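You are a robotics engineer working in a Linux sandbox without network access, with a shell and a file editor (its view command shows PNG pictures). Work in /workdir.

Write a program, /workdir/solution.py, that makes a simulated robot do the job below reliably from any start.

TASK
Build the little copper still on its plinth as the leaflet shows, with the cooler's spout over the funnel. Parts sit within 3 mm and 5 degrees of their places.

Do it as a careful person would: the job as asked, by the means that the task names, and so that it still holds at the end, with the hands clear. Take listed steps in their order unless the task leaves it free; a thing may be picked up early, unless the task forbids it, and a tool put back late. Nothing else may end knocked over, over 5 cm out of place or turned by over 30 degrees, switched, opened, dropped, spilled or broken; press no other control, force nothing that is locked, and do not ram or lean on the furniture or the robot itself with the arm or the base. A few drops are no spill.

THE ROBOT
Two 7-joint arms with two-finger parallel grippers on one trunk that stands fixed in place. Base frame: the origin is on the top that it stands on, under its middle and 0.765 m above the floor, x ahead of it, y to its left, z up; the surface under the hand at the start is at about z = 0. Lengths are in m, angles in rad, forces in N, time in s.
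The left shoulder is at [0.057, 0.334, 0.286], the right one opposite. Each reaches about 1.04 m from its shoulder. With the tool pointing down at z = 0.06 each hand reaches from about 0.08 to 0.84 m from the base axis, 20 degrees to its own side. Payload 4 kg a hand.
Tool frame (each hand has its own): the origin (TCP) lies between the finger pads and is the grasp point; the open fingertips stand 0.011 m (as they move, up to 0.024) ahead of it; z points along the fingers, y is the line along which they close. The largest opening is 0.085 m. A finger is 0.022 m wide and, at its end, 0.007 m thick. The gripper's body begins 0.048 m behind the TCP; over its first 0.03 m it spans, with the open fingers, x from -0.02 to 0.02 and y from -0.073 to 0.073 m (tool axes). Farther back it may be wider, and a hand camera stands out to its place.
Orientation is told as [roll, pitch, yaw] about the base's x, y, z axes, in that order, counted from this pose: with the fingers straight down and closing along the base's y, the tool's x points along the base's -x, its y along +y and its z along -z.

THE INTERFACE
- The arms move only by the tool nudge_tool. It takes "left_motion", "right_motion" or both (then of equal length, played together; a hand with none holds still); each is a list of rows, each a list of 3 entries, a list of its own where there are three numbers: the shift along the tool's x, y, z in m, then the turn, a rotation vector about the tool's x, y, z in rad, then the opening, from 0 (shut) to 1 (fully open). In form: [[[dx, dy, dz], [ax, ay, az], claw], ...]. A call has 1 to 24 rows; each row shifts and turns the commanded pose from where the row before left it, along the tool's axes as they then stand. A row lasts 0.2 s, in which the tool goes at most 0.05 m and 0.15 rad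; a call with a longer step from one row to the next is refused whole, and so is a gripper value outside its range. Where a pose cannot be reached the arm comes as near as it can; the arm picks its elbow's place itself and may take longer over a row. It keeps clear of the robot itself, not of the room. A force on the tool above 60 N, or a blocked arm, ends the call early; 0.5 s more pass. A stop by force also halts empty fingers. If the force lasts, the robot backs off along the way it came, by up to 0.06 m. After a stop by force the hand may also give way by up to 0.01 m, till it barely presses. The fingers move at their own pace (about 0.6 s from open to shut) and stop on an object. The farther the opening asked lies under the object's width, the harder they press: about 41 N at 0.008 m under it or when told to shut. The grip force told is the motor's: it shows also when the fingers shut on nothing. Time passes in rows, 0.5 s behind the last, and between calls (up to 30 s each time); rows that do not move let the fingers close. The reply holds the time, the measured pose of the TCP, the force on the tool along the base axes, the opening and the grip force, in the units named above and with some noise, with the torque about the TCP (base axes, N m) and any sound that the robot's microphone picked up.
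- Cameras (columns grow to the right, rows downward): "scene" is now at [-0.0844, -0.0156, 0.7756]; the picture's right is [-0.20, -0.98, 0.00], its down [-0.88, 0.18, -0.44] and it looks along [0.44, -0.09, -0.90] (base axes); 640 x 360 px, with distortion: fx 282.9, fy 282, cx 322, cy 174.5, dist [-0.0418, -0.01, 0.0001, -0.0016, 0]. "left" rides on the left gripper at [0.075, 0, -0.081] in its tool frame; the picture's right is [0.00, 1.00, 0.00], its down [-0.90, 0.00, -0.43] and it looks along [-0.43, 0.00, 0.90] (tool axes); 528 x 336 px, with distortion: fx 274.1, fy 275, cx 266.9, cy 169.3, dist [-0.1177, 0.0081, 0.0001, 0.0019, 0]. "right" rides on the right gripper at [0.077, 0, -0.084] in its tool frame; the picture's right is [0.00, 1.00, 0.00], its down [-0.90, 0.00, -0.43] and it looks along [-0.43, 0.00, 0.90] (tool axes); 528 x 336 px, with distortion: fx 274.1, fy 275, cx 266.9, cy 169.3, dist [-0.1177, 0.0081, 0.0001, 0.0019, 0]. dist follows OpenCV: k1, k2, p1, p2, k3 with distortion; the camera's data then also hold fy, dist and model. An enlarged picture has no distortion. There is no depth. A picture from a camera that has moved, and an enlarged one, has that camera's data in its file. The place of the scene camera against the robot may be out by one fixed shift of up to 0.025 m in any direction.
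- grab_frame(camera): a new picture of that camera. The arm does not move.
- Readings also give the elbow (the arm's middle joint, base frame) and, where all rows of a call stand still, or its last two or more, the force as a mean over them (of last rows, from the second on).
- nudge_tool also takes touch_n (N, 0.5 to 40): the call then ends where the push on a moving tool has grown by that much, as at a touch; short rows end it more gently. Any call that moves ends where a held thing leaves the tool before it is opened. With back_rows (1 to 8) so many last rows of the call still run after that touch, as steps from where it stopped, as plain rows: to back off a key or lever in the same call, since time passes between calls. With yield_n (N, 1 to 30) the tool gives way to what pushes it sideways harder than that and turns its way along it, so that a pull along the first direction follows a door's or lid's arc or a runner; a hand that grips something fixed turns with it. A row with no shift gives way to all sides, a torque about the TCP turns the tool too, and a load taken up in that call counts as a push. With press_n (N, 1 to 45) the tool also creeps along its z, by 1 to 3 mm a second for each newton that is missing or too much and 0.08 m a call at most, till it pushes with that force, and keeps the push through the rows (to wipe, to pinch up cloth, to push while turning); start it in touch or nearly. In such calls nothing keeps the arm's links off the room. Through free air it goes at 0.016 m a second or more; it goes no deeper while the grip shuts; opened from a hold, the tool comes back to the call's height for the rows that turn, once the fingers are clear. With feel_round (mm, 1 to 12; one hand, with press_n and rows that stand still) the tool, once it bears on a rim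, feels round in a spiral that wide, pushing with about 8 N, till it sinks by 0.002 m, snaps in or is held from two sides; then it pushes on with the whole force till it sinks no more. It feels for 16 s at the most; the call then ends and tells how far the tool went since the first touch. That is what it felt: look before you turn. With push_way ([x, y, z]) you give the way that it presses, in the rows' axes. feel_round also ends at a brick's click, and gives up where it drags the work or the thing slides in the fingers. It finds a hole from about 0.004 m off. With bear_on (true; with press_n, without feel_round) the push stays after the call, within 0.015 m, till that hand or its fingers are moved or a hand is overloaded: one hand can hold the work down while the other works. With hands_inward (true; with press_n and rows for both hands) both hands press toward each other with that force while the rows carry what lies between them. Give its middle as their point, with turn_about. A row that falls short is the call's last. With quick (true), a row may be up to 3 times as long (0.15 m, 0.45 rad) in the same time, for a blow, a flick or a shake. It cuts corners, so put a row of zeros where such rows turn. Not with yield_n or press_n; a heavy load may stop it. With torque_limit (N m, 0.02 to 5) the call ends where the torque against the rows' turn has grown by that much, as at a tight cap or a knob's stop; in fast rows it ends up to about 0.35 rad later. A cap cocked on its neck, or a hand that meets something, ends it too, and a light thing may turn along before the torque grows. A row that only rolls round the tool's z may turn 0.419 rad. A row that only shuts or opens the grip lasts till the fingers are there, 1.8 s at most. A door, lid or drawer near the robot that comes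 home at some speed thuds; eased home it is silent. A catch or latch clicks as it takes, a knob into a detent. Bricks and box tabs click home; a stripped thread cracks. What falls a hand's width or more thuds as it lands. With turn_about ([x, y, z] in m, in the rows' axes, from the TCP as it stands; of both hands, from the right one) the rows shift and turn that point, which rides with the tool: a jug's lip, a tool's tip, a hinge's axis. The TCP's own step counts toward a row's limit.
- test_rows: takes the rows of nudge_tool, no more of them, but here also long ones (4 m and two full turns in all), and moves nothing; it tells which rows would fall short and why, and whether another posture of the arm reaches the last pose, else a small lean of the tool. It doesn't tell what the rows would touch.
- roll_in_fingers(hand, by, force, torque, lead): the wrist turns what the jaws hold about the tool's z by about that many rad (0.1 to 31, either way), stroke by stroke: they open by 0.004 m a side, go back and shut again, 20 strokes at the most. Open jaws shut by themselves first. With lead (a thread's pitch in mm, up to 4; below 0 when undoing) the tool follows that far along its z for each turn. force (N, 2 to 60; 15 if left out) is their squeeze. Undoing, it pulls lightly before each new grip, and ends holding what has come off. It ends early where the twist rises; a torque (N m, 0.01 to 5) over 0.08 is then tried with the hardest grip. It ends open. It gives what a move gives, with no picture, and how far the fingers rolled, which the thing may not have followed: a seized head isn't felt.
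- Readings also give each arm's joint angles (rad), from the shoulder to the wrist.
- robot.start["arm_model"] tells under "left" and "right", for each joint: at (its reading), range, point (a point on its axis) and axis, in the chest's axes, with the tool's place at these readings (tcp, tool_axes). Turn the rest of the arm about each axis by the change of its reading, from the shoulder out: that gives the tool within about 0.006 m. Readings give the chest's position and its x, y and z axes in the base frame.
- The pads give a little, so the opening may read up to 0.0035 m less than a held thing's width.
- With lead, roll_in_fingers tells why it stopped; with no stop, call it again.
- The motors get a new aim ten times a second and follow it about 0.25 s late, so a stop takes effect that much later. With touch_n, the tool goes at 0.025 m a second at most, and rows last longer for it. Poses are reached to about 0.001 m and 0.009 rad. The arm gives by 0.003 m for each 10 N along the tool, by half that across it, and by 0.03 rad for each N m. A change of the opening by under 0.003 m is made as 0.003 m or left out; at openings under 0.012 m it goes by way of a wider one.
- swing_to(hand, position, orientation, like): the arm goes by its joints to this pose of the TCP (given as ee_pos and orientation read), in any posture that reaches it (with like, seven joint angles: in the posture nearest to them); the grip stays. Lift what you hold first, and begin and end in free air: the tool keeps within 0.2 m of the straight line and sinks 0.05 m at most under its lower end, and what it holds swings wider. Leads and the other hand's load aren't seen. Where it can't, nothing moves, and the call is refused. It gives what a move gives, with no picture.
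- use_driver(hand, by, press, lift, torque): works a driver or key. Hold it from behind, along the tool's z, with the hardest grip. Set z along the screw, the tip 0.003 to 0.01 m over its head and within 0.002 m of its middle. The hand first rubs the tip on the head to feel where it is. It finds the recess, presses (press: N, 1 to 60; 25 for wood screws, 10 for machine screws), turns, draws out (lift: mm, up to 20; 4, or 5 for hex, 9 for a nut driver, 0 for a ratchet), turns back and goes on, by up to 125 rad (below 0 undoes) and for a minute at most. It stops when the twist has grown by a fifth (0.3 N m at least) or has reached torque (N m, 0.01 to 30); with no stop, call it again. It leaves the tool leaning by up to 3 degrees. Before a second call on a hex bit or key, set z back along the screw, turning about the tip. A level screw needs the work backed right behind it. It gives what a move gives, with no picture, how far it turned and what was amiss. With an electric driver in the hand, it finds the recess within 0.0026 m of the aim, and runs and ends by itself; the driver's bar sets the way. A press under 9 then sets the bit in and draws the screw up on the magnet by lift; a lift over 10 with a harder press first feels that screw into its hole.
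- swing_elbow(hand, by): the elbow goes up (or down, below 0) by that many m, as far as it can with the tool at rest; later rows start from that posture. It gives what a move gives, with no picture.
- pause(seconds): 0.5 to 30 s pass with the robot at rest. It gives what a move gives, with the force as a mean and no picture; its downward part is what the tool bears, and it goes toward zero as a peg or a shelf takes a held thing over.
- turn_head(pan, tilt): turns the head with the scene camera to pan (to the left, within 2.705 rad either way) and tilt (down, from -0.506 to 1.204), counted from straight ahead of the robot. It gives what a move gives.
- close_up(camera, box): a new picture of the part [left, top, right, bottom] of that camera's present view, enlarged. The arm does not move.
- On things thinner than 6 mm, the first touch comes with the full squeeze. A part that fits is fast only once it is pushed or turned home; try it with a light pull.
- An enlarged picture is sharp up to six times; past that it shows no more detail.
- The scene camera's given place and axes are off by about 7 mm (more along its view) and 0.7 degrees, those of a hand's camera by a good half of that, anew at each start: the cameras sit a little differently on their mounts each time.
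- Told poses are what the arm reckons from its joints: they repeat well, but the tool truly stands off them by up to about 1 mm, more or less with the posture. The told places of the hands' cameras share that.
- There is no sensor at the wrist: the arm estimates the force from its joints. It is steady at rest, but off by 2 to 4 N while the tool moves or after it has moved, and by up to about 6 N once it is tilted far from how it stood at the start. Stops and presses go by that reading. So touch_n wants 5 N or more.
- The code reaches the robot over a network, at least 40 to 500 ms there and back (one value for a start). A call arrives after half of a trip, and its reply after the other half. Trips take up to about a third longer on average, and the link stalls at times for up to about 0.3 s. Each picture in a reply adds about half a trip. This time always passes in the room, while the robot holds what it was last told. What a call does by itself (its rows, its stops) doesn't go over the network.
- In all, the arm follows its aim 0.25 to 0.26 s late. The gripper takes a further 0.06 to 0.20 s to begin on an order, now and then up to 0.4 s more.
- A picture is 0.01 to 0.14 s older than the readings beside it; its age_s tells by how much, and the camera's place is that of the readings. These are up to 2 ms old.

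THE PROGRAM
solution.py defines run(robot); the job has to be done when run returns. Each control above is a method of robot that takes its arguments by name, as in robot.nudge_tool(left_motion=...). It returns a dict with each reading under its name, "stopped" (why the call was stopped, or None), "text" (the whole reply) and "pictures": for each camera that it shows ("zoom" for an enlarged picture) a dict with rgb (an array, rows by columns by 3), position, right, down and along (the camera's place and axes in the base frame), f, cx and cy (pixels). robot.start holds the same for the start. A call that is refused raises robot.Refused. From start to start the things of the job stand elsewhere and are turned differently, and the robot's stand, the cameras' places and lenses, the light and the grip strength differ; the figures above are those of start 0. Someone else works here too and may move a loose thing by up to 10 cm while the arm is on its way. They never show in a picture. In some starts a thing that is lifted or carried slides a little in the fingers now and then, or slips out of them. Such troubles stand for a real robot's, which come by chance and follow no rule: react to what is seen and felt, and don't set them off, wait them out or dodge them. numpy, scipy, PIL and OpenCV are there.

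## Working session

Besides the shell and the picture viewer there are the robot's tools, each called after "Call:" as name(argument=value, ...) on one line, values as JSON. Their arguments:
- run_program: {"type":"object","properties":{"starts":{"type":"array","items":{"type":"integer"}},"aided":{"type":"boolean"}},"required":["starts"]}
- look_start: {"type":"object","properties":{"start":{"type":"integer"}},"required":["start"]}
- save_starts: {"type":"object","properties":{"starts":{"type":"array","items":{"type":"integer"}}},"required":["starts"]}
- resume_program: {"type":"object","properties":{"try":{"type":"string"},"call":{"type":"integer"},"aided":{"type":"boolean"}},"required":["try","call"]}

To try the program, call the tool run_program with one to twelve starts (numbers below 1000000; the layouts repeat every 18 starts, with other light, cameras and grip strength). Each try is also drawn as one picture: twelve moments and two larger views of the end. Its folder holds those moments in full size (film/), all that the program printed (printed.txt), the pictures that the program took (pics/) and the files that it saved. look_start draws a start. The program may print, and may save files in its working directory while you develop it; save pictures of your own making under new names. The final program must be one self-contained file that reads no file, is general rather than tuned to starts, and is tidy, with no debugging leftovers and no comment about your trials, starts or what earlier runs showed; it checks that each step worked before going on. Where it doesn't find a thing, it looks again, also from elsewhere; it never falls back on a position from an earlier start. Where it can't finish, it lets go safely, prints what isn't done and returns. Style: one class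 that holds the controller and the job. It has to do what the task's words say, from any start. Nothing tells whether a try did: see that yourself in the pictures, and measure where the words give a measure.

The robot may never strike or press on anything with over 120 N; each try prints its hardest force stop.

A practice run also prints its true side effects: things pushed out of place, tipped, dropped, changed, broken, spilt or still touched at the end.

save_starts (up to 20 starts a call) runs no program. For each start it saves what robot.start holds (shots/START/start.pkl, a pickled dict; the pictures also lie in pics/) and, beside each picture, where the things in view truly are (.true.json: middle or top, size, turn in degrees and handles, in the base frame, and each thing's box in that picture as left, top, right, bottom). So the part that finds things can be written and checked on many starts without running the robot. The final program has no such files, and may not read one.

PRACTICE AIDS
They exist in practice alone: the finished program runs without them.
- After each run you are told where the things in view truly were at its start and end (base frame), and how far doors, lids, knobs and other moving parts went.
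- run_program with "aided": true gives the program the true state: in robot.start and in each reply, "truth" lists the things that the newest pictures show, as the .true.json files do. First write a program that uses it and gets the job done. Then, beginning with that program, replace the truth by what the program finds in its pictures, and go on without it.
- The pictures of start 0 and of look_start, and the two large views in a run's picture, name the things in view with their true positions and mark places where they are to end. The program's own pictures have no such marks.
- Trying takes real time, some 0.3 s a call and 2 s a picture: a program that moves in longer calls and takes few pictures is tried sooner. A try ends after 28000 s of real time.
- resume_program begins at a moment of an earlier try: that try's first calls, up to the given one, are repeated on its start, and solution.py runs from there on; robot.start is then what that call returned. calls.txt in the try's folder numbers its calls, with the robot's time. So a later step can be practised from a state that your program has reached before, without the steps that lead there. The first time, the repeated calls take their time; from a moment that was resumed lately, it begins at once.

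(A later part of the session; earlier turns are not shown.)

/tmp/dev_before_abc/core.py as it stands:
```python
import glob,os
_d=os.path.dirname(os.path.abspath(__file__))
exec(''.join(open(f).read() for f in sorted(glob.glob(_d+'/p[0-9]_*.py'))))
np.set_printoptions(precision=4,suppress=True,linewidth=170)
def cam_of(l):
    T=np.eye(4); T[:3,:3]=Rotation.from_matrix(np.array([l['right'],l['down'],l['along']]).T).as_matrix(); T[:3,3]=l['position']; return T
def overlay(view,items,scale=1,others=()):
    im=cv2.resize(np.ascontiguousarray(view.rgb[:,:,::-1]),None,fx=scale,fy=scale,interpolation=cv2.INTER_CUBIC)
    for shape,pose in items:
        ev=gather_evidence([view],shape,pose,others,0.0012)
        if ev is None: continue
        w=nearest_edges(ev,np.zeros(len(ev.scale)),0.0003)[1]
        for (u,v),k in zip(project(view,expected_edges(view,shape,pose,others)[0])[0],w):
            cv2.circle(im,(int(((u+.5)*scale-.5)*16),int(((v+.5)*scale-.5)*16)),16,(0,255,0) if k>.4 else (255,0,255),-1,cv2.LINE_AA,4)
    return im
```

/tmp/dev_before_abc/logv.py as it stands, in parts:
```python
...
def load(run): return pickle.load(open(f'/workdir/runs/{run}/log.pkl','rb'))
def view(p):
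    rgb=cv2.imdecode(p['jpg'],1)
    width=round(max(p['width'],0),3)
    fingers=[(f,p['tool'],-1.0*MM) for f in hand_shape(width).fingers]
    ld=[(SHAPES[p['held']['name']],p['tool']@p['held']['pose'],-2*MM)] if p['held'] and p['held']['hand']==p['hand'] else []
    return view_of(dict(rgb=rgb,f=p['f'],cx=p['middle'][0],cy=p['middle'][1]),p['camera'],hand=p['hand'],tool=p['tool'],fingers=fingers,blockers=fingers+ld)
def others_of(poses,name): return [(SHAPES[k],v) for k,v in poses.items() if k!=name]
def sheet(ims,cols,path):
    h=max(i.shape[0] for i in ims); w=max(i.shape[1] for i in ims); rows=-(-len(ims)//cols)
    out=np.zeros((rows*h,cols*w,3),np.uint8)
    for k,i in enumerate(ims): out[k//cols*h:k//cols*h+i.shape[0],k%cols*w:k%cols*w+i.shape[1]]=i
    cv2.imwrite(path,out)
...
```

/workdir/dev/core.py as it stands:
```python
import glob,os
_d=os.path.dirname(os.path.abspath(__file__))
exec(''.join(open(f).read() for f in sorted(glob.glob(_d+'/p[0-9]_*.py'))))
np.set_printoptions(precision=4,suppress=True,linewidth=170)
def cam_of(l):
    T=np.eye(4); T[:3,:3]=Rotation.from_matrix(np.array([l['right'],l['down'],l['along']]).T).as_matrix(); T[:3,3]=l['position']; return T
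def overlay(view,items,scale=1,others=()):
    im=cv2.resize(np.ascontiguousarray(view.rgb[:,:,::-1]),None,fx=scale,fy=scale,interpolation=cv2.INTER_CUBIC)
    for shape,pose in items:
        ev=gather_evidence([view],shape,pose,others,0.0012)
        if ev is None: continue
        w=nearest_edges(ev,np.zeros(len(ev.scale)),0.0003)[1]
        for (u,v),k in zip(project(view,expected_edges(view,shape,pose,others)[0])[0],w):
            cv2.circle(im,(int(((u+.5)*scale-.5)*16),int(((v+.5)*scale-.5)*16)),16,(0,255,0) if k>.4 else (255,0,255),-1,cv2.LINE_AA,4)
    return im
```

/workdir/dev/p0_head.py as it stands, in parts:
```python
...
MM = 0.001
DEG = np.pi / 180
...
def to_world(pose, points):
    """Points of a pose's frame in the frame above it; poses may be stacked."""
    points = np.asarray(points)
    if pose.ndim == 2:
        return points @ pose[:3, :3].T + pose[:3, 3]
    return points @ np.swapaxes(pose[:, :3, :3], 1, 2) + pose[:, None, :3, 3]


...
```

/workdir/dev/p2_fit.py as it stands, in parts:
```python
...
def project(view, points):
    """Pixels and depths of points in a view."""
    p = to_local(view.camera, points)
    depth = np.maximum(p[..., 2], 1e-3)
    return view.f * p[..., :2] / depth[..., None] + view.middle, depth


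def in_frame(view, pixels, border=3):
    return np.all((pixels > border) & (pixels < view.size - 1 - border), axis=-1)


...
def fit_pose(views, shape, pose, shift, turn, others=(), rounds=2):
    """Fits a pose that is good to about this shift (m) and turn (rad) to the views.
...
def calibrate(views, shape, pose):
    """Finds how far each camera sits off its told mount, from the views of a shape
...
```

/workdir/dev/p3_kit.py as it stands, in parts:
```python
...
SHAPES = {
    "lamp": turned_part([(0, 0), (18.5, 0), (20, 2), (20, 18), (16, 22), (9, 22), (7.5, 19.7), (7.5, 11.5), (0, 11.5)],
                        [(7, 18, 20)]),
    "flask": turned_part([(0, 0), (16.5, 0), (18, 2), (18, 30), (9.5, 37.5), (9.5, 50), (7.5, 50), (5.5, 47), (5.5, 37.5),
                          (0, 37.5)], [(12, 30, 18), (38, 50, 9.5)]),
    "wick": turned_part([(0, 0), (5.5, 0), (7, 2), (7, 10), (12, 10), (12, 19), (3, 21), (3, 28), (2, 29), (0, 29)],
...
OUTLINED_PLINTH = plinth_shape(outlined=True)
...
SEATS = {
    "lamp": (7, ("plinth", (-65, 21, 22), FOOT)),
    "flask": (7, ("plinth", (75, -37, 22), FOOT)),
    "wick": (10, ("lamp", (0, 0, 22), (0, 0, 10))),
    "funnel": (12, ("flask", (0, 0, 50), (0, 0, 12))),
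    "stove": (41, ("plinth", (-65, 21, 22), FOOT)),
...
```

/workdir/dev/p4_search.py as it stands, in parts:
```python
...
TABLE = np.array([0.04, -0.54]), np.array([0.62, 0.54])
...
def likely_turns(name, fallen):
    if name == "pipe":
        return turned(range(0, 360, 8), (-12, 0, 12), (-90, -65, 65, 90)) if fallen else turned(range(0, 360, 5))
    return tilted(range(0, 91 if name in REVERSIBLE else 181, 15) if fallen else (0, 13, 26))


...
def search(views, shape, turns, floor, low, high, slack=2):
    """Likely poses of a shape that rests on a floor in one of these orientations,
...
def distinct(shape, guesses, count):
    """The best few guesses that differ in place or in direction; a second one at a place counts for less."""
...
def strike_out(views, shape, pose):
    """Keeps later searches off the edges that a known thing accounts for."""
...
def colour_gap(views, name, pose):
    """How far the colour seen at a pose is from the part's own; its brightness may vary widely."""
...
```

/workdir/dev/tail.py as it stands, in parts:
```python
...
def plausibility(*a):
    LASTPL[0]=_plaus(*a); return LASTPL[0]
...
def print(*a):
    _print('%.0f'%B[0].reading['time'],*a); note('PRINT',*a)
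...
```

```bash
cd /workdir && cat dev/p4_search.py; sed -n 270,285p dev/p7_job.py
```

```text
# ------------------------------------------------------------------ search
# Templates of a shape's edges are slid over the pictures, each laid onto one
# level plane, a tile of the table at a time.

CELL, TILE = 2 * MM, 16
TABLE = np.array([0.04, -0.54]), np.array([0.62, 0.54])
WHOLE_TABLE = np.array([-0.06, -0.56]), np.array([0.7, 0.56])
BINS, TEMPLATE_POINTS, SIGHT_STEP = 8, 72, 10 * DEG
BY_CHANCE, PLAUSIBLE, CERTAIN = 0.2, 0.33, 0.47
STAGES = (False, 5 * MM), (True, 5 * MM), (True, 24 * MM)  # whether fallen, and on what height


def edge_response(view):
    """For each pixel and direction, how much more (in percent) than by chance an edge runs close by."""
    if view.response is None:
        xx, xy, yy = np.moveaxis(view.tensor, -1, 0)
        angle, slope = 0.5 * np.arctan2(2 * xy, xx - yy), np.sqrt(0.5 * (xx + yy + np.hypot(xx - yy, 2 * xy)))
        rows, columns = np.indices(slope.shape, np.float32)
        beside = [cv2.remap(slope, columns + k * np.cos(angle), rows + k * np.sin(angle), cv2.INTER_LINEAR) for k in (-1, 1)]
        strength = (slope >= np.maximum(*beside)) * slope ** 2 / (slope ** 2 + (2 * EDGE_CONTRAST) ** 2)
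        layers = []
        for k in range(BINS):
            match = strength * np.sin(angle - k * np.pi / BINS).astype(np.float32) ** 16
            near = cv2.GaussianBlur(cv2.dilate(match, np.ones((3, 3))), (0, 0), 1.0)
            layers.append(near - cv2.blur(near, (31, 31)))
        view.response = np.round(100 * np.array(layers)).astype(np.int8)
    return view.response


def templates(shape, eyes):
    """Samples of the shape's edges (point, tangent) for eyes given from its centre."""
    def template(polar, azimuth):
        if (polar, azimuth) not in shape.templates:
            if shape.round and azimuth:
                found = template(polar, 0) @ spun(azimuth * SIGHT_STEP)[:3, :3].T
            else:
                sight = Rotation.from_euler("yz", [polar * SIGHT_STEP + 0.01, azimuth * SIGHT_STEP]).apply(UP)
                found = np.stack(visible_edges(shape, shape.centre + 0.35 * sight), axis=1)
                found = np.resize(np.random.default_rng(0).permutation(found), (TEMPLATE_POINTS, 2, 3)).copy()
            shape.templates[polar, azimuth] = found
        return shape.templates[polar, azimuth]

    steps = np.c_[angle_between(eyes, UP), np.arctan2(eyes[:, 1], eyes[:, 0]) % (2 * np.pi)] / SIGHT_STEP
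    return np.array([template(*key) for key in np.round(steps).astype(int).tolist()])


def tilted(tilts):
    """Orientations with these tilts (degrees) toward all sides."""
    angles = [(tilt, way) for tilt in tilts for way in np.linspace(0, 360, 1 + int(26 * np.sin(tilt * DEG)), endpoint=False)]
    return Rotation.from_euler("yz", angles, degrees=True).as_matrix()


def turned(yaws, pitches=(0,), rolls=(0,)):
    """Orientations with all these angles (degrees)."""
    return Rotation.from_euler("xyz", list(product(rolls, pitches, yaws)), degrees=True).as_matrix()


def likely_turns(name, fallen):
    if name == "pipe":
        return turned(range(0, 360, 8), (-12, 0, 12), (-90, -65, 65, 90)) if fallen else turned(range(0, 360, 5))
    return tilted(range(0, 91 if name in REVERSIBLE else 181, 15) if fallen else (0, 13, 26))


def laid_flat(view, origin, size):
    """A view's edge response, laid onto a level grid of cells that begins at the origin."""
    axes = view.camera[:3, :3].T @ np.c_[[0, CELL, 0], [CELL, 0, 0], origin - view.camera[:3, 3]]
    warp = np.vstack([view.f * axes[:2] + np.outer(view.middle, axes[2]), axes[2]])
    return np.array([cv2.warpPerspective(layer, warp, size[::-1].tolist(), flags=cv2.WARP_INVERSE_MAP | cv2.INTER_LINEAR)
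                     for layer in edge_response(view).astype(np.int16)], np.int8)


def search(views, shape, turns, floor, low, high, slack=2):
    """Likely poses of a shape that rests on a floor in one of these orientations,
    the best first. Each picture may disagree by slack cells."""
    heights = floor - ((shape.skin - shape.centre) @ turns[:, 2].T).min(axis=0)
    plane, span, border = heights.mean(), TILE + 2 * slack, int(shape.reach / CELL) + 50
    tiles = np.ceil((high - low) / (CELL * TILE)).astype(int)
    origin, size = low - CELL * (border + slack), tiles * TILE + 2 * border + span
    windows = [np.lib.stride_tricks.sliding_window_view(laid_flat(view, np.r_[origin, plane], size), (span, span), axis=(1, 2))
               for view in views]
    found = []
    for tile in np.ndindex(*tiles):
        middle = low + CELL * (TILE * np.array(tile) + (TILE - 1) / 2)
        centres = np.c_[np.tile(middle, (len(turns), 1)), heights]
        total, count = np.zeros((len(turns), TILE, TILE)), np.full(len(turns), TEMPLATE_POINTS)
        for view, window in zip(views, windows):
            eye, (pixel, depth) = view.camera[:3, 3], project(view, np.r_[middle, plane])
            if not in_frame(view, pixel, -0.7 * view.f * shape.reach / depth):
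                continue
            edges = templates(shape, np.einsum("nij,ni->nj", turns, eye - centres))
            points = (edges[:, :, 0] - shape.centre) @ turns.transpose(0, 2, 1) + centres[:, None]
            seen = project(view, points)[0]
            along = project(view, points + 1e-4 * edges[:, :, 1] @ turns.transpose(0, 2, 1))[0] - seen
            layer = np.round(np.arctan2(along[..., 1], along[..., 0]) * BINS / np.pi).astype(int) % BINS
            ground = eye[:2] + (points[..., :2] - eye[:2]) * (eye[2] - plane) / np.maximum(eye[2] - points[..., 2:], 0.01)
            at = np.clip(np.round((ground - origin) / CELL - (span - 1) / 2).astype(int), 0, size - span)
            score = window[layer, at[..., 0], at[..., 1]].sum(axis=1, dtype=np.int16)
            loose = cv2.dilate(score.reshape(-1, span), np.ones((2 * slack + 1,) * 2)).reshape(score.shape)
            total += (0.8 * loose + 0.2 * score)[:, slack:slack + TILE, slack:slack + TILE]
            count += in_frame(view, seen).sum(axis=1)
        score = total.max(axis=(1, 2)) / (100 * count)
        for k in np.argsort(-score)[:max(3, 60 // tiles.prod())]:
            place = low + CELL * (TILE * np.array(tile) + np.unravel_index(total[k].argmax(), (TILE, TILE)))
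            found.append(Record(pose=posed(shape, turns[k], np.r_[place, heights[k]]), score=score[k]))
    return sorted(found, key=lambda f: -f.score)


def distinct(shape, guesses, count):
    """The best few guesses that differ in place or in direction; a second one at a place counts for less."""
    centres = np.array([to_world(guess.pose, shape.centre) for guess in guesses])
    axes, scores = np.array([guess.pose[:3, 2] for guess in guesses]), np.array([guess.score for guess in guesses])
    kept, least = [], max(0.5 * scores.max(), 0)
    while len(kept) < count and scores[best := scores.argmax()] >= least:
        kept.append(guesses[best])
        near = np.linalg.norm(centres - centres[best], axis=1) < 0.012
        scores[near] = np.where(angle_between(axes[near], axes[best]) < 18 * DEG, -1, 0.9 * scores[near])
    return kept


def strike_out(views, shape, pose):
    """Keeps later searches off the edges that a known thing accounts for."""
    for view in views:
        mask = np.zeros(view.size[::-1], np.uint8)
        pixels, depth = project(view, to_world(pose, shape.skin) if shape.grips else expected_edges(view, shape, pose)[0])
        shown = in_frame(view, pixels, -10)
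        for pixel, radius in zip(pixels[shown].astype(int).tolist(), 3.5 * MM * view.f / depth[shown]):
            cv2.circle(mask, pixel, int(min(radius, 20) + 1), 1, -1)
        edge_response(view)[:, mask > 0] = 0


def best_yaw(views, shape, pose, others=()):
    """The pose spun about its own axis to where its telltale piece is seen, and how clearly."""
    def support(yaw):
        spin = pose @ spun(yaw)
        evidence = gather_evidence(views, shape.telltale, spin, [(shape, spin), *others], 2 * MM)
        return np.sum(nearest_edges(evidence, 0 * evidence.scale, 0.7 * MM)[1] - 0.35) if evidence else 0

    yaws = np.arange(0, 360, 4) * DEG
    supports = np.array([support(yaw) for yaw in yaws])
    rival = max(supports[np.abs(wrapped(yaws - yaws[supports.argmax()])) > 15 * DEG].max(), 0)
    yaws = yaws[supports.argmax()] + np.arange(-6, 6.1, 0.25) * DEG
    supports = ndimage.gaussian_filter1d([support(yaw) for yaw in yaws], 3)
    return pose @ spun(yaws[supports.argmax()]), supports.max() - rival


def colour_gap(views, name, pose):
    """How far the colour seen at a pose is from the part's own; its brightness may vary widely."""
    shape, seen = SHAPES[name], [COLOURS[name]]
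    for view in views:
        points = to_world(pose, shape.skin[::3])
        points = points[in_frame(view, project(view, points)[0])]
        points = points[~hidden_by(shape, pose, points, view.camera[:3, 3], 1.5 * MM, 0.2 * MM)]
        seen.extend(view.rgb[tuple(np.round(project(view, points)[0][:, ::-1]).astype(int).T)])
    ratio = np.log((np.median(seen, axis=0) + 3) / np.add(COLOURS[name], 3))
    return np.linalg.norm(np.r_[ratio - ratio[1], np.clip(abs(ratio[1]) - 0.5, 0, 0.5)])


def plausibility(views, name, fit, known):
    """A fit's support, lessened if it has the wrong colour, floats, sinks in, takes
    another part's place or is mostly hidden."""
    shape = SHAPES[name]
    points = to_world(fit.pose, shape.skin)
    distances = [(other, distance_to(other, to_local(pose, points))) for other, pose in known]
    gap = min([points[:, 2].min()] + [d.min() for _, d in distances])
    taken = max([0] + [np.mean(d < 1.5 * MM) for other, d in distances if other.grips])
    shown = fit.count / (1 + sum(len(expected_edges(view, shape, fit.pose)[0]) for view in views))
    return (fit.support - 0.4 * max(colour_gap(views, name, fit.pose) - 0.2, 0)
            - 0.03 * max(gap / MM - 2, 3 * (-gap / MM - 2.5), 0) - 2 * max(taken - 0.08, 0) - max(0.5 - shown, 0))


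def candidates(views, name, fallen, floor, region, others):
    """Fits of the places where the views may show a loose part."""
    shape = SHAPES[name]
    guesses = distinct(shape, search(views, shape, likely_turns(name, fallen), floor, *region), 6)
    spins = [spun(yaw * DEG) for yaw in ((0, 120, 240) if shape.telltale else (0,))]
    return [max((fit_pose(views, shape, guess.pose @ spin, 3 * MM, 0.15, others) for spin in spins), key=lambda fit: fit.support)
            for guess in guesses]


def around(point, reach):
    return point[:2] - reach, point[:2] + reach


def best_nearby(views, name, fit, reach, others):
    """The most plausible of a fit and of the other ways in which the part may lie about there, upside down among them."""
    def best_of(*fits):
        return max(fits, key=lambda fit: plausibility(views, name, fit, others))

    shape = SHAPES[name]
    lowest, spot = to_world(fit.pose, shape.skin)[:, 2].min(), around(to_world(fit.pose, shape.centre), reach)
    fit = best_of(fit, *candidates(views, name, True, lowest, spot, others))
    if name in REVERSIBLE:
        return fit
    turned_over = fit.pose @ pose_of(UP * sum(shape.grips[0][:2]) * MM, (np.pi, 0, 0))
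    return best_of(fit, fit_pose(views, shape, turned_over, 2 * MM, 0.1, others))


def identify(views, names, known, refuted, region, stages=STAGES):
    """The fits of those of the named loose parts that the views show in a region. A place counts for
    less if under three views show it or if it was refuted before; doubtful ones wait for the last stage."""
    def rated(name, fit):
        shape, score = SHAPES[name], plausibility(views, name, fit, others)
        eye = to_local(fit.pose, views[-1].camera[:3, 3])
        unseen = 1 - fit.extent / (3 * shares(visible_edges(shape, eye)[0], eye).sum())
        doubts = sum(alike(shape, fit.pose, pose, 0.03, np.inf) for pose in refuted[name])
        return Record(name=name, fit=fit, score=score - max(unseen, 0) * max(score - PLAUSIBLE + 0.03, 0) - 0.07 * doubts)

    found, pool, others = {}, [], [(SHAPES[name], pose) for name, pose in known.items()]
    for view in views:
        view.response = None
    for stage in stages:
        for name, pose in known.items():
            if stage[0] or "tray" not in name:  # an upright part may stand in a tray's bush
                strike_out(views, OUTLINED_PLINTH if name == "plinth" else SHAPES[name], pose)
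        pool += [rated(name, fit) for name in names if name not in found for fit in candidates(views, name, *stage, region, others)]
        needed = PLAUSIBLE if stage == stages[-1] else CERTAIN
        for best in sorted(pool, key=lambda c: (BY_CHANCE - c.score) * c.fit.extent ** 0.5):
            name, shape = best.name, SHAPES[best.name]
            if name in found or (best := rated(name, best.fit)).score < needed - 0.05:
                continue
            if shape.round and (shape.reach < 25 * MM or best.score < CERTAIN):
                best = rated(name, best_nearby(views, name, best.fit, 15 * MM, others))
            if best.score > needed:
                pose = best_yaw(views, shape, best.fit.pose, others)[0] if shape.telltale else best.fit.pose
                found[name] = Record(pose=fit_resting(views, shape, pose, 1.5 * MM, 0.05, others).pose, score=best.score)
                others.append((shape, found[name].pose))
                strike_out(views, shape, found[name].pose)
    if 0 < len(found) < len(names):
        known = {**known, **{name: find.pose for name, find in found.items()}}
        found.update(identify(views, [name for name in names if name not in found], known, refuted, region, stages))
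    return found
        for name in self.loose():
            fit = self.fit_loose(views, name)
            if fit.support > (CERTAIN if self.refuted[name] else SEEN):
                self.poses[name] = fit.pose
            elif fit.count > 100:
                del self.poses[name]
        if self.next_part() in self.missing():
            self.find_at_seat(self.next_part())
        self.find_missing(views)

    def find_yaw(self, name):
        """Reads the spin of the tub from its spout, or of the coil from its link, from
        three sides; one look does if it shows clearly that the part sits as it should."""
        shape, first, seat, views = SHAPES[name], self.poses[name], seat_of(name, self.poses), []
        for side in (0, 120, 240):
            outward = unit((first @ spun(side * DEG))[:3, :2] @ shape.telltale.centre[:2])
```

View /workdir/runs/028_start59/film.png

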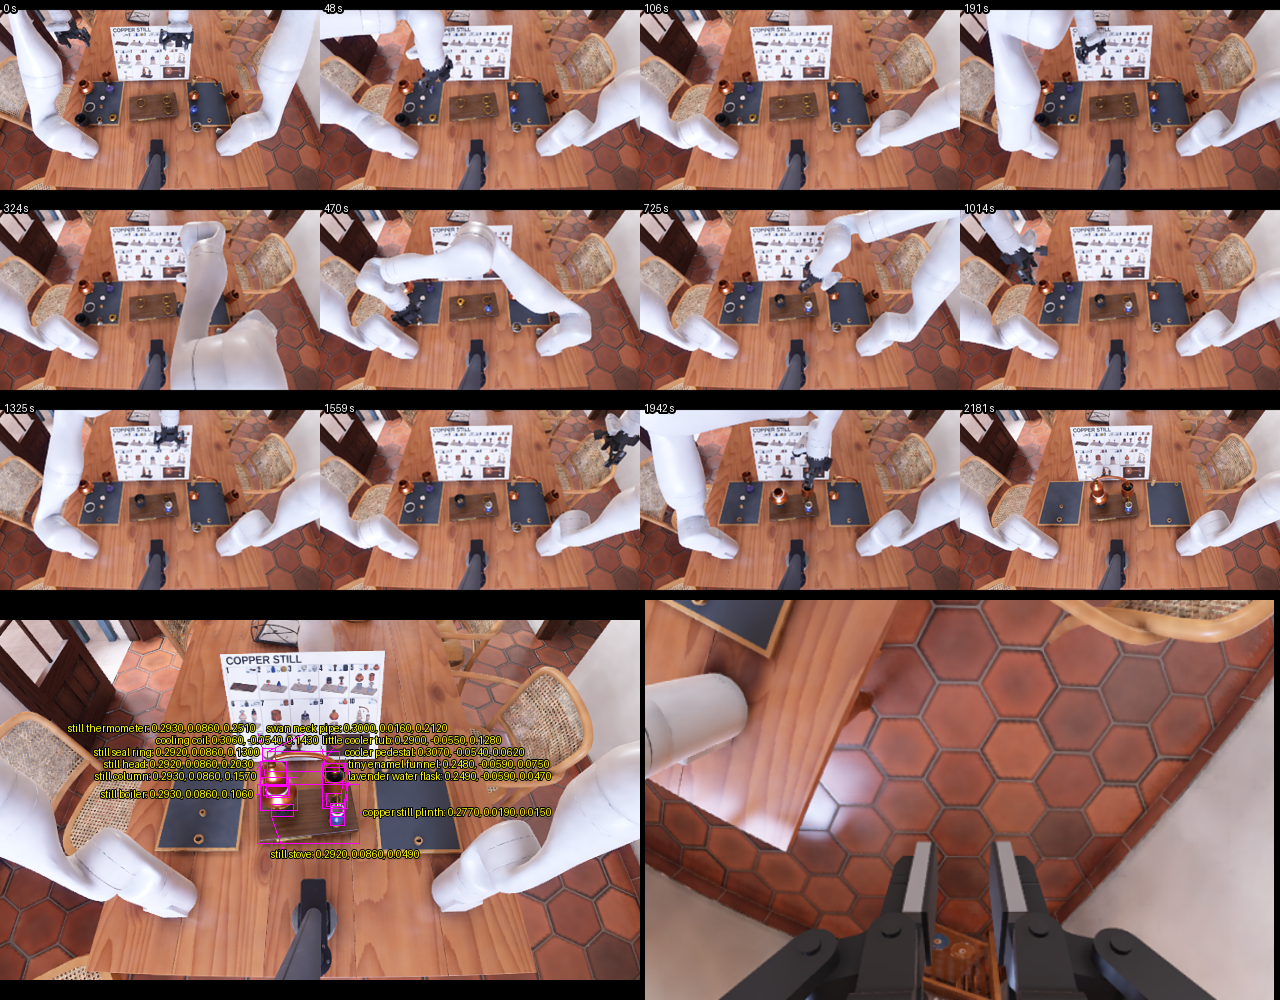

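```bash
cd /workdir && cat dev/logv.py; cat /tmp/idu.py; cat /tmp/v1.py; grep -n "IDENT\|STUDY\|CAL\|PRINT" runs/028_start59/log.txt | cut -c1-700; cat dev/p3_kit.py
```

```text
import pickle,sys,os
sys.path.insert(0,os.path.dirname(os.path.abspath(__file__)))
from core import *
def load(run): return pickle.load(open(f'/workdir/runs/{run}/log.pkl','rb'))
def view(p):
    rgb=cv2.imdecode(p['jpg'],1)
    width=round(max(p['width'],0),3)
    fingers=[(f,p['tool'],-1.0*MM) for f in hand_shape(width).fingers]
    ld=[(SHAPES[p['held']['name']],p['tool']@p['held']['pose'],-2*MM)] if p['held'] and p['held']['hand']==p['hand'] else []
    return view_of(dict(rgb=rgb,f=p['f'],cx=p['middle'][0],cy=p['middle'][1]),p['camera'],hand=p['hand'],tool=p['tool'],fingers=fingers,blockers=fingers+ld)
def others_of(poses,name): return [(SHAPES[k],v) for k,v in poses.items() if k!=name]
def sheet(ims,cols,path):
    h=max(i.shape[0] for i in ims); w=max(i.shape[1] for i in ims); rows=-(-len(ims)//cols)
    out=np.zeros((rows*h,cols*w,3),np.uint8)
    for k,i in enumerate(ims): out[k//cols*h:k//cols*h+i.shape[0],k%cols*w:k%cols*w+i.shape[1]]=i
    cv2.imwrite(path,out)
def crop(im,v,pts,scale,pad=15):
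    px=project(v,pts)[0]; lo=np.clip(px.min(0)-pad,0,v.size)*scale; hi=np.clip(px.max(0)+pad,0,v.size)*scale
    return im[int(lo[1]):int(hi[1]),int(lo[0]):int(hi[0])]
import sys; sys.path.insert(0,'/workdir/dev')
from logv import *
from collections import defaultdict
import time
for run in sys.argv[1:]:
    L=load(run); t0=time.time()
    full=[p['poses'] for p in L['pics'] if len(p['poses'])==19 and not p['built']][-1]
    full['lamp']=next(p['poses'] for p in L['pics'] if len(p['poses'])>=17)['lamp']
    views=[view({**p,'camera':p['tool']@L['told'][p['hand']]}) for p in L['pics'][:20]]
    c,P,t=calibrate(views,SHAPES['plinth'],full['plinth']); views=views[:14]
    known={k:full[k] for k in FURNITURE}; known['plinth']=P
    f=identify(views,list(SEATS),known,defaultdict(list),TABLE)
    out=[]
    for n in SEATS:
        if n not in f: out.append(n+' MISSING'); continue
        e=np.linalg.norm(to_world(f[n].pose,SHAPES[n].centre)-to_world(full[n],SHAPES[n].centre))*1000
        dt=angle_between(f[n].pose[:3,2],full[n][:3,2])/DEG
        out.append('%s %.2f'%(n[:4],f[n].score)+(' !e%.0f/t%.0f'%(e,dt) if e>5 or abs(dt)>5 else ''))
    print(run,'%.0fs'%(time.time()-t0),' '.join(out),flush=True)
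import sys; sys.path.insert(0,'/workdir/dev')
from logv import *
L=load(sys.argv[1]); ims=[]
for k in map(int,sys.argv[2:]):
    p=L['pics'][k]; v=view(p)
    im=overlay(v,[(SHAPES[p['held']['name']],p['tool']@p['held']['pose'])]) if p['held'] else np.ascontiguousarray(v.rgb[:,:,::-1])
    cv2.putText(im,'#%d w%.1f'%(k,p['width']*1000),(5,15),0,0.5,(0,255,255),1); ims.append(im)
sheet(ims,3,'/tmp/v1.png')
46: 125.3 c52 CAL trust 12.1 [278.69  19.27  -0.01] -84.21065040872948 [(array([-0.28, -2.41, -0.33]), array([ 2.  , -6.28, -1.24])), (array([-0.79,  0.04,  8.11]), array([-3.65,  6.05,  3.39]))]
47: 125.3 c52 IDENT 1 -> {} real 429
48: 125.3 c52 IDENT 15 -> {'seal': ([0.279, 0.364, 0.008], 0.68), 'boiler': ([0.393, 0.399, 0.008], 0.58), 'lamp': ([0.213, 0.228, 0.008], 0.7), 'column': ([0.461, 0.292, 0.007], 0.69), 'basket': ([0.387, 0.266, 0.008], 0.61), 'tub': ([0.311, -0.392, 0.006], 0.54), 'head': ([0.331, -0.203, 0.008], 0.59), 'coil': ([0.157, -0.194, 0.005], 0.54), 'flask': ([0.248, -0.192, 0.008], 0.59), 'pipe': ([0.415, -0.279, 0.008], 0.54), 'stove': ([0.197, 0.376, 0.008], 0.52), 'thermometer': ([0.327, 0.296, 0.008], 0.77), 'wick': ([0.181, 0.288, 0.008], 0.65), 'funnel': ([0.151, -0.308, 0.005], 0.62)} real 429
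72: 219.9 c76 IDENT 1 -> {'pedestal': ([0.48, -0.066, 0.051], 0.33)} real 580
81: 268.8 c83  STUDY pedestal False pl -0.27 [484.71 -65.05  54.07]
82: 268.8 c83 IDENT 1 -> {} real 683
107: 367.5 c109 IDENT 1 -> {} real 868
327: 629.5 c275 PRINT the pedestal is not found
385: 725.1 c319 IDENT 1 -> {} real 1288
386: 725.1 c319 IDENT 1 -> {'pedestal': ([0.479, -0.071, 0.051], 0.34)} real 1330
395: 779.0 c327  STUDY pedestal False pl -0.11 [483.18 -74.23  53.02]
396: 779.0 c327 IDENT 1 -> {} real 1407
421: 877.2 c353 IDENT 1 -> {} real 1557
446: 972.3 c378 IDENT 1 -> {} real 1738
447: 972.3 c378 PRINT the pedestal is not found
501:1088.1 c416 IDENT 1 -> {} real 1837
502:1088.1 c416 IDENT 1 -> {} real 1883
528:1192.0 c444 IDENT 1 -> {'pedestal': ([0.479, -0.072, 0.052], 0.36)} real 2058
537:1240.6 c451  STUDY pedestal False pl 0.18 [402.07 -89.87  44.25]
538:1240.6 c451 IDENT 1 -> {'pedestal': ([0.479, -0.072, 0.052], 0.36)} real 2173
547:1289.9 c458  STUDY pedestal False pl 0.16 [489.26 -74.82  88.59]
548:1289.9 c458 IDENT 1 -> {'pedestal': ([0.479, -0.072, 0.052], 0.36)} real 2287
557:1339.1 c465  STUDY pedestal False pl -0.27 [483.86 -75.2   52.52]
582:1409.3 c491 IDENT 1 -> {} real 2501
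583:1409.3 c491 PRINT the pedestal is not found
637:1524.0 c529 IDENT 1 -> {} real 2626
638:1524.0 c529 IDENT 1 -> {} real 2674
664:1627.4 c557 IDENT 1 -> {'pedestal': ([0.195, -0.385, 0.018], 0.6)} real 2818
1077:2180.7 c876 PRINT The still is built.

# ----------------------------------------------------------------- the kit
# A part's frame has its origin under its middle and z up, as it stands in the
# still. grips lists the cylinders (foot, top, radius) that the pads may hold,
# and slack is how far its height in the fingers may be off.

def turned_part(outline, grips, marks=()):
    return shape_of(lathe(outline, marks=marks), grips=grips)


def coil_shape():
    angle = np.linspace(0, 10 * np.pi, 81)
    helix = np.c_[22 * np.cos(angle), 22 * np.sin(angle), 3.3 + 8.8 * angle / (2 * np.pi)]
    link = [(22, 0, 46.7), (14.2, 9.5, 51.8), (0, 0, 51)]
    socket = lathe([(0, 50), (3.8, 50), (9.6, 59.5), (9.6, 74), (7.5, 74), (5.7, 71), (5.7, 60), (0, 60)])
    return shape_of(socket, tube([*helix, *link[1:]], 2.6), grips=[(60, 74, 9.6), (8, 44, 24.6)],
                    telltale=shape_of(tube(link, 2.4)))


def tub_shape():
    body = lathe([(0, 0), (20, 0), (21.5, 2), (21.5, 7), (29, 7), (29, 67), (26.5, 67), (26.2, 65.5), (26.2, 11), (0, 11)])
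    spout = tube(bezier((0, -29, 21.5), (0, -46, 18), (0, -62, 17), (0, -58, 2)), 2.6)
    return shape_of(body, spout, grips=[(30, 67, 29)], telltale=shape_of(spout))


def pipe_shape():
    low_end = lathe([(0, 0), (3.8, 0), (5, 2), (5, 11), (8.5, 11), (8.5, 18), (5.8, 18), (5.8, 22), (0, 22)], at=(70, 0, 0))
    high_end = lathe([(0, 52), (3.8, 52), (5, 54), (5, 63), (8.5, 63), (8.5, 68.5), (8.1, 68.5), (8.1, 83), (5.1, 83),
                      (3.6, 80.5), (3.6, 69), (0, 69)], at=(-70, 0, 0))
    bow = tube(bezier((70, 0, 16), (68.3, 0, 60.5), (-8.3, 0, 92), (-62, 0, 72.5)), 5.7)
    frames = [pose_of((x * MM, 0, z * MM), (0, slope * DEG, 0)) for x, z, slope in ((-8, 76.3, 99), (62.6, 38.5, -32))]
    return shape_of(low_end, high_end, bow, grips=[(-11, 11, 5.7), (-7, 7, 5.7)], grip_frames=frames, slack=6 * MM)


def plinth_shape(outlined):
    rings = [lathe([(r, 0), (r + 4.5, 0), (r + 4.5, 4), (r + 3.45, 6.3), (r + 0.9, 6.3), (r, 4.5)], at=(x, y, 22))
             for r, x, y in ((20.5, -65, 21), (18.5, 75, 21), (18.5, 75, -37))]
    return shape_of(*rings, block((-130, -70, 0), (130, 70, 22), 1.5 if outlined else 10, shows_edges=outlined))


def tray_shape(*bushes):
    """A tray with its mat and its bushes (x, y, bore, radius, height)."""
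    return shape_of(block((-140, -110, -20), (140, 110, 7.9), 6), block((-132, -102, 0), (132, 102, 8), 6),
                    *[lathe([(bore, 0), (radius, 0), (radius, height), (bore + 1.5, height), (bore, height - 2)], at=(x, y, 8))
                      for x, y, bore, radius, height in bushes])


SHAPES = {
    "lamp": turned_part([(0, 0), (18.5, 0), (20, 2), (20, 18), (16, 22), (9, 22), (7.5, 19.7), (7.5, 11.5), (0, 11.5)],
                        [(7, 18, 20)]),
    "flask": turned_part([(0, 0), (16.5, 0), (18, 2), (18, 30), (9.5, 37.5), (9.5, 50), (7.5, 50), (5.5, 47), (5.5, 37.5),
                          (0, 37.5)], [(12, 30, 18), (38, 50, 9.5)]),
    "wick": turned_part([(0, 0), (5.5, 0), (7, 2), (7, 10), (12, 10), (12, 19), (3, 21), (3, 28), (2, 29), (0, 29)],
                        [(10, 19, 12)]),
    "funnel": turned_part([(0, 0), (4, 0), (5, 2), (5, 12), (9, 12), (16, 20), (16, 29), (14.4, 29), (14.4, 23), (12.5, 20),
                           (0, 14)], [(20, 29, 16), (2, 12, 5)]),
    "stove": turned_part([(26.5, 0), (29, 0), (29, 53), (26.5, 53), (25.5, 51.5), (25.5, 1.5)], [(20, 53, 29)]),
    "pedestal": turned_part([(0, 0), (16.5, 0), (18, 2), (18, 12), (11, 17), (11, 60), (26, 68), (26, 73), (26, 80), (23, 80),
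                             (22, 78.5), (22, 72.5), (0, 72.5)], [(68, 80, 26), (20, 58, 11)], marks=[7]),
    "boiler": turned_part([(0, 0), (23.5, 0), (25, 2), (25, 7), (33, 7), (41.5, 17), (45, 27), (45.6, 30), (45, 33), (42, 44),
                           (36.5, 50), (29, 57.5), (23, 57.5), (23, 73), (21.6, 75), (19.7, 75), (19.7, 55), (30, 45),
                           (0, 45)], [(58, 73, 23), (0.5, 7, 25)]),
    "tub": tub_shape(),
    "seal": turned_part([(24.5, 0), (28, 0), (28, 9), (24.5, 9), (23.5, 7.5), (23.5, 1.5)], [(0, 9, 28)]),
    "coil": coil_shape(),
    "column": turned_part([(24.5, 0), (27, 0), (27, 46), (24.5, 46), (23.5, 44.5), (23.5, 1.5)], [(16, 46, 27)]),
    "basket": turned_part([(0, 0), (21, 0), (22.5, 2.3), (22.5, 24.8), (21, 24.8), (21, 24.4), (6, 24.4), (6, 49), (4, 51),
                           (0, 51)], [(36, 49, 6), (3, 24, 22.5)]),
    "head": turned_part([(19.3, 0), (21.7, 0), (23, 2), (23, 7), (26, 7), (29, 12), (29, 21), (28.5, 25), (23, 33.5),
                         (14.5, 40.5), (9.6, 46), (9.6, 59), (7.7, 59), (5.7, 56), (5.7, 45), (25, 24), (19.3, 7)],
                        [(46, 59, 9.6), (12, 22, 29)], marks=[10]),
    "pipe": pipe_shape(),
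    "thermometer": turned_part([(0, 0), (2, 0), (3, 2), (3, 13), (12, 13), (13, 14), (13, 23), (0, 23)], [(14, 23, 13), (2, 13, 3)]),
    "plinth": plinth_shape(outlined=False),
    "boiler tray": tray_shape((-110, -4, 7.5, 12, 10), (-35, -2, 3.5, 8, 13)),
    "cooler tray": tray_shape((-110, 6, 5.5, 10, 12), (115, 70, 5.5, 10, 63), (115, -70, 5.5, 10, 11)),
    "leaflet": shape_of(placed(block((0, -210, -4), (302, 210, 0), 10), pose_of((0, 0, 4.5 * MM), (0, -60 * DEG, 0))),
                        block((5, -210, 0), (190, 210, 4), 30, shows_edges=False)),
}
COLOURS = {
    "lamp": (140, 97, 58), "flask": (90, 90, 138), "wick": (180, 168, 166), "funnel": (192, 170, 158),
    "stove": (62, 52, 50), "pedestal": (126, 79, 55), "boiler": (152, 71, 43), "tub": (125, 46, 26),
    "seal": (190, 180, 173), "coil": (113, 94, 83), "column": (88, 45, 33), "basket": (118, 100, 133),
    "head": (139, 67, 46), "pipe": (144, 86, 51), "thermometer": (172, 162, 160),
}
OUTLINED_PLINTH = plinth_shape(outlined=True)
PLINTH_REGION = np.array([0.15, -0.25]), np.array([0.45, 0.25])
REVERSIBLE = ("stove", "seal", "column")
FLAT_ENDED = ("lamp", "flask", "tub", *REVERSIBLE)
RESTING_TILTS = {  # degrees at which a part can be left on the table; from some it then sinks onto its side or face
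    **dict.fromkeys(COLOURS, (0, 90, 180)), "wick": (0, 58, 90, 135), "funnel": (59, 90, 110), "pedestal": (0, 83, 180),
    "boiler": (0, 123), "seal": (0, 45), "basket": (0, 90, 124), "head": (0, 119, 180), "pipe": (90, -90),
    "thermometer": (52, 90, 102),
}
PIPE_STAND = pose_of((115 * MM, 0, 8 * MM), UP * -90 * DEG)  # in the bushes of the cooler tray
FURNITURE = {  # where to look for its centre
    "boiler tray": ((0.2, 0.08), (0.42, 0.46)),
    "cooler tray": ((0.2, -0.46), (0.42, -0.08)),
    "leaflet": ((0.46, -0.22), (0.7, 0.22)),
}

# The parts in the leaflet's order: how far each slides in, then the things that
# take it, each with a point of its own and the point of the part that meets it.
FOOT = (0, 0, 0)
SEATS = {
    "lamp": (7, ("plinth", (-65, 21, 22), FOOT)),
    "flask": (7, ("plinth", (75, -37, 22), FOOT)),
    "wick": (10, ("lamp", (0, 0, 22), (0, 0, 10))),
    "funnel": (12, ("flask", (0, 0, 50), (0, 0, 12))),
    "stove": (41, ("plinth", (-65, 21, 22), FOOT)),
    "pedestal": (7, ("plinth", (75, 21, 22), FOOT)),
    "boiler": (7, ("stove", (0, 0, 53), (0, 0, 7))),
    "tub": (7, ("pedestal", (0, 0, 80), (0, 0, 7))),
    "seal": (18, ("boiler", (0, 0, 57.5), FOOT)),
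    "coil": (57, ("tub", (0, 0, 11), FOOT)),
    "column": (9, ("boiler", (0, 0, 66.5), FOOT)),
    "basket": (38, ("column", (0, 0, 8.5), FOOT)),
    "head": (7, ("column", (0, 0, 46), (0, 0, 7))),
    "pipe": (11, ("head", (0, 0, 59), (-70, 0, 63)), ("coil", (0, 0, 74), (70, 0, 11))),
    "thermometer": (13, ("pipe", (-70, 0, 83), (0, 0, 13))),
}
```

```bash
cd /workdir && export OMP_NUM_THREADS=1 OPENBLAS_NUM_THREADS=1 && cat > /tmp/pe.py <<'E'
import sys; sys.path.insert(0,'/workdir/dev')
from logv import *
from collections import defaultdict
L=load('028_start59')
P=next(p['poses']['pedestal'] for p in L['pics'] if p['time']>1668 and 'pedestal' in p['poses'])
known=next(p['poses'] for p in L['pics'] if len(p['poses'])>=18)
known={k:v for k,v in known.items() if k!='pedestal'}
print(P[:3,3],to_world(P,SHAPES['pedestal'].centre))
views=[view({**p,'camera':p['tool']@L['told'][p['hand']]}) for p in L['pics'][:20]]
c,PL,t=calibrate(views,SHAPES['plinth'],known['plinth']); views=views[:14]
S=SHAPES['pedestal']; oth=others_of(known,'pedestal')
fit=fit_pose(views,S,P,3*MM,0.15,oth); print('fit at true',fit.support,fit.count,plausibility(views,'pedestal',fit,oth),colour_gap(views,'pedestal',fit.pose))
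ims=[]
for v in views:
    px=project(v,to_world(P,S.centre)[None])[0]
    if in_frame(v,px).all(): 
        im=overlay(v,[(S,fit.pose)]); ims.append(im)
print(len(ims)); sheet(ims,2,'/tmp/v1.png')
for strike in (0,1):
    for v in views: v.response=None
    for n,p in known.items():
        if strike or 'tray' not in n: strike_out(views, OUTLINED_PLINTH if n=='plinth' else SHAPES[n],p)
    for floor in (5*MM,24*MM):
        g=search(views,S,likely_turns('pedestal',True),floor,*TABLE)
        d=distinct(S,g,12)
        print(strike,floor,[(np.round(to_world(x.pose,S.centre)*1000).astype(int).tolist(),round(x.score,3)) for x in d])
E
timeout 550 python /tmp/pe.py
```

```text
[ 0.1946 -0.3853  0.0178] [ 0.1988 -0.4249  0.0225]
fit at true 0.5972620846530566 1496 0.5972620846530566 0.05180076977879367
3
0 0.005 [([130, -514, 48], np.float64(0.18)), ([184, 516, 52], np.float64(0.168)), ([70, -486, 48], np.float64(0.16)), ([120, -510, 52], np.float64(0.177)), ([520, -118, 40], np.float64(0.159)), ([560, 516, 45], np.float64(0.158)), ([202, -422, 32], np.float64(0.155)), ([520, -122, 52], np.float64(0.153)), ([58, -478, 48], np.float64(0.15)), ([554, 156, 52], np.float64(0.147)), ([230, -510, 48], np.float64(0.146)), ([242, -510, 52], np.float64(0.144))]
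0 0.024 [([136, -510, 72], np.float64(0.169)), ([488, -60, 72], np.float64(0.156)), ([510, -80, 72], np.float64(0.148)), ([192, 500, 71], np.float64(0.147)), ([488, -74, 72], np.float64(0.145)), ([520, -116, 71], np.float64(0.141)), ([520, -152, 71], np.float64(0.139)), ([252, -510, 72], np.float64(0.138)), ([122, -514, 69], np.float64(0.136)), ([552, 490, 67], np.float64(0.135)), ([102, -512, 59], np.float64(0.131)), ([132, 502, 71], np.float64(0.13))]
1 0.005 [([130, -514, 48], np.float64(0.18)), ([184, 516, 52], np.float64(0.168)), ([70, -486, 48], np.float64(0.16)), ([120, -510, 52], np.float64(0.177)), ([520, -118, 40], np.float64(0.159)), ([560, 516, 45], np.float64(0.158)), ([520, -122, 52], np.float64(0.153)), ([58, -478, 48], np.float64(0.15)), ([554, 156, 52], np.float64(0.147)), ([230, -510, 48], np.float64(0.146)), ([242, -510, 52], np.float64(0.144)), ([498, -54, 48], np.float64(0.139))]
1 0.024 [([136, -510, 72], np.float64(0.169)), ([488, -60, 72], np.float64(0.156)), ([510, -80, 72], np.float64(0.148)), ([192, 500, 71], np.float64(0.147)), ([488, -74, 72], np.float64(0.145)), ([520, -116, 71], np.float64(0.141)), ([520, -152, 71], np.float64(0.139)), ([252, -510, 72], np.float64(0.138)), ([122, -514, 69], np.float64(0.136)), ([552, 490, 67], np.float64(0.135)), ([102, -512, 59], np.float64(0.131)), ([132, 502, 71], np.float64(0.13))]
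```

View /tmp/v1.png

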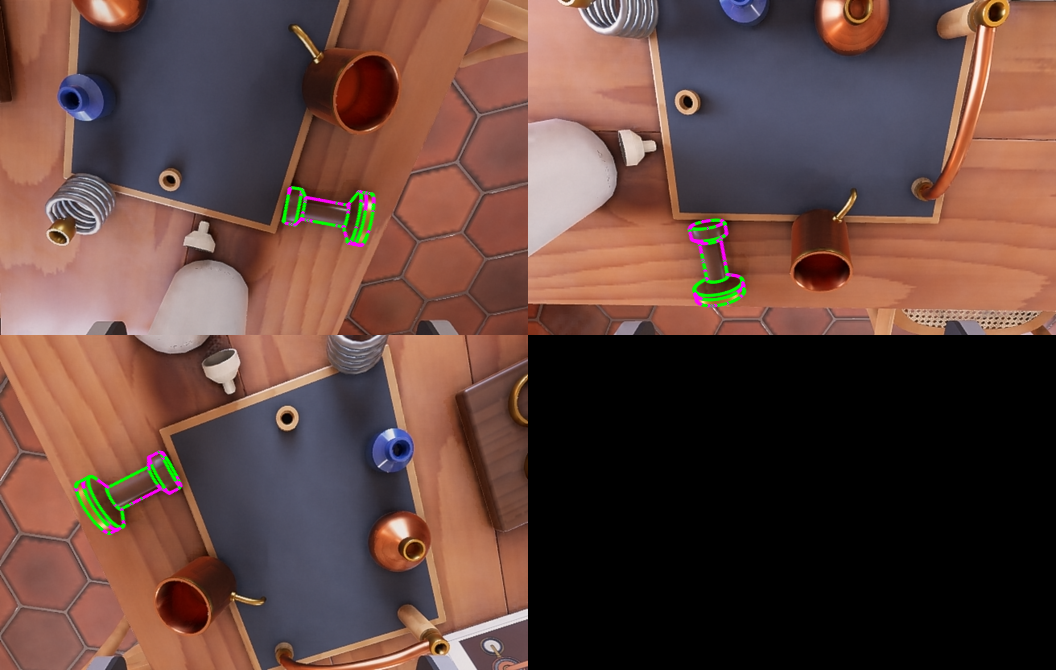

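```bash
cd /workdir && export OMP_NUM_THREADS=1 OPENBLAS_NUM_THREADS=1 && cat > /tmp/pe2.py <<'E'
exec(open('/tmp/pe.py').read().split("ims=[]")[0])
import time
def tl(tilts,n):
    angles = [(tilt, way) for tilt in tilts for way in np.linspace(0, 360, 1 + int(n * np.sin(tilt * DEG)), endpoint=False)]
    return Rotation.from_euler("yz", angles, degrees=True).as_matrix()
for v in views: v.response=None
for n,p in known.items(): strike_out(views, OUTLINED_PLINTH if n=='plinth' else SHAPES[n],p)
print({n:round(SHAPES[n].reach*1000) for n in SEATS})
for label,turns in (('rest26',tl([*range(0,181,15),83],26)),('rest52',np.vstack([tl(range(0,181,15),26),tl([83],52)])),('only52',tl([83],52))):
  for floor in (0,5*MM):
    t0=time.time()
    g=search(views,S,turns,floor,*TABLE)
    d=distinct(S,g,6)
    print(label,floor,'%.1fs'%(time.time()-t0),[(np.round(to_world(x.pose,S.centre)*1000).astype(int).tolist(),round(float(x.score),3)) for x in d])
E
timeout 550 python /tmp/pe2.py; grep -n "RESTING_TILTS" dev/p*.py; cat dev/fallen.py | head -50
```

```text
[ 0.1946 -0.3853  0.0178] [ 0.1988 -0.4249  0.0225]
fit at true 0.5972620846530566 1496 0.5972620846530566 0.05180076977879367
{'lamp': 22, 'flask': 30, 'wick': 16, 'funnel': 22, 'stove': 39, 'pedestal': 48, 'boiler': 46, 'tub': 56, 'seal': 28, 'coil': 43, 'column': 35, 'basket': 33, 'head': 37, 'pipe': 88, 'thermometer': 17}
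rest26 0 18.8s [([198, -424, 22], 0.195), ([130, -516, 43], 0.182), ([70, -490, 43], 0.174), ([562, 516, 40], 0.171), ([118, -512, 47], 0.168), ([520, -126, 43], 0.166)]
rest26 0.005 19.2s [([130, -514, 48], 0.192), ([198, -424, 27], 0.177), ([184, 518, 52], 0.169), ([58, -478, 48], 0.157), ([120, -510, 52], 0.174), ([520, -122, 52], 0.155)]
rest52 0 21.5s [([200, -424, 22], 0.19), ([70, -488, 43], 0.172), ([128, -516, 43], 0.171), ([562, 516, 40], 0.163), ([520, -126, 43], 0.161), ([184, 520, 47], 0.159)]
rest52 0.005 20.3s [([130, -514, 48], 0.182), ([198, -424, 27], 0.176), ([184, 518, 52], 0.168), ([520, -122, 52], 0.16), ([120, -510, 52], 0.174), ([70, -486, 48], 0.153)]
only52 0 5.3s [([200, -424, 22], 0.195), ([616, -348, 22], 0.136), ([352, -516, 22], 0.113), ([552, 144, 22], 0.107), ([552, -140, 22], 0.107), ([520, -8, 22], 0.105)]
only52 0.005 5.0s [([200, -422, 27], 0.179), ([616, -348, 27], 0.132), ([534, -124, 27], 0.115), ([122, -518, 27], 0.112), ([526, -110, 27], 0.109), ([520, -8, 27], 0.109)]
dev/p3_kit.py:90:RESTING_TILTS = {  # degrees at which a part can be left on the table; from some it then sinks onto its side or face
dev/p6_plan.py:140:    turns = [turn for tilt in RESTING_TILTS[name]
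"""Offline: each part fallen in each resting tilt at some spots; plays its carries. python dev/fallen.py RUN part..."""
import sys; sys.path.insert(0,'/workdir/dev')
from fake import *
L=load(sys.argv[1]); base=start_poses(L); rng=np.random.default_rng(0)
for name in sys.argv[2:]:
    S=SHAPES[name]; order=list(SEATS); k=order.index(name)
    poses=dict(base)
    for n in order[:k]: poses[n]=seat_of(n,poses)
    home=to_world(base[name],S.centre)[:2]; seat=seat_of(name,poses)[:2,3]
    for tilt in {'seal':(0,90),'funnel':(59,90,180),'thermometer':(52,90,180),'boiler':(123,180)}.get(name,RESTING_TILTS[name]):
        if tilt==0 and name!='seal' or tilt==180 and name in REVERSIBLE+('head','coil'): continue
        out=[]; t=time.time()
        while len(out)<5:
            c=np.r_[home+(seat-home)*rng.uniform(0,0.5)+rng.normal(size=2)*0.04,0]
            R=Rotation.from_euler('xz',[tilt,rng.uniform(0,360)],degrees=True).as_matrix()
            if name=='pipe': R=min((R@Rotation.from_rotvec(np.array([140,0,-65])/154.35*a*DEG).as_matrix() for a in (-5.6,5.6)),key=lambda R:(R@[0.4,0,0.9])[2])
            P=posed(S,R,c); P[2,3]-=to_world(P,S.skin)[:,2].min()
            obs=obstacles_among(poses,name)
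            for z in (0,8*MM,22*MM):
                g=gaps_to(obs,to_world(shifted(P,UP*(z+0.3*MM)),S.skin)[None],0)[:,0]
                if g.min()>0: break
            else: continue
            fl=[i for i in range(len(obs)) if g[i]<2*MM]
            if not((z==0 and not fl) or (z>0 and len(fl)==1 and not obs[fl[0]][0].grips and distance_to(obs[fl[0]][0],to_local(obs[fl[0]][1],c+UP*z/2))<0)): continue
            b=Fake(L,{**poses,name:shifted(P,UP*z)}); b.built=order[:k]; res='long'
            for _ in range(8):
                try: b.advance(name)
                except RuntimeError as e: res='FAIL(%s @%.2f,%.2f)'%(str(e)[:7]+str(e)[-8:],c[0],c[1]); break
                if name in b.built: res=''; break
            out.append('+'.join(x[4:] if x[:4]==name[:4] else x for x in b.log)+res)
        print(name,tilt,' | '.join(out),'%.0fs'%(time.time()-t),flush=True)
```

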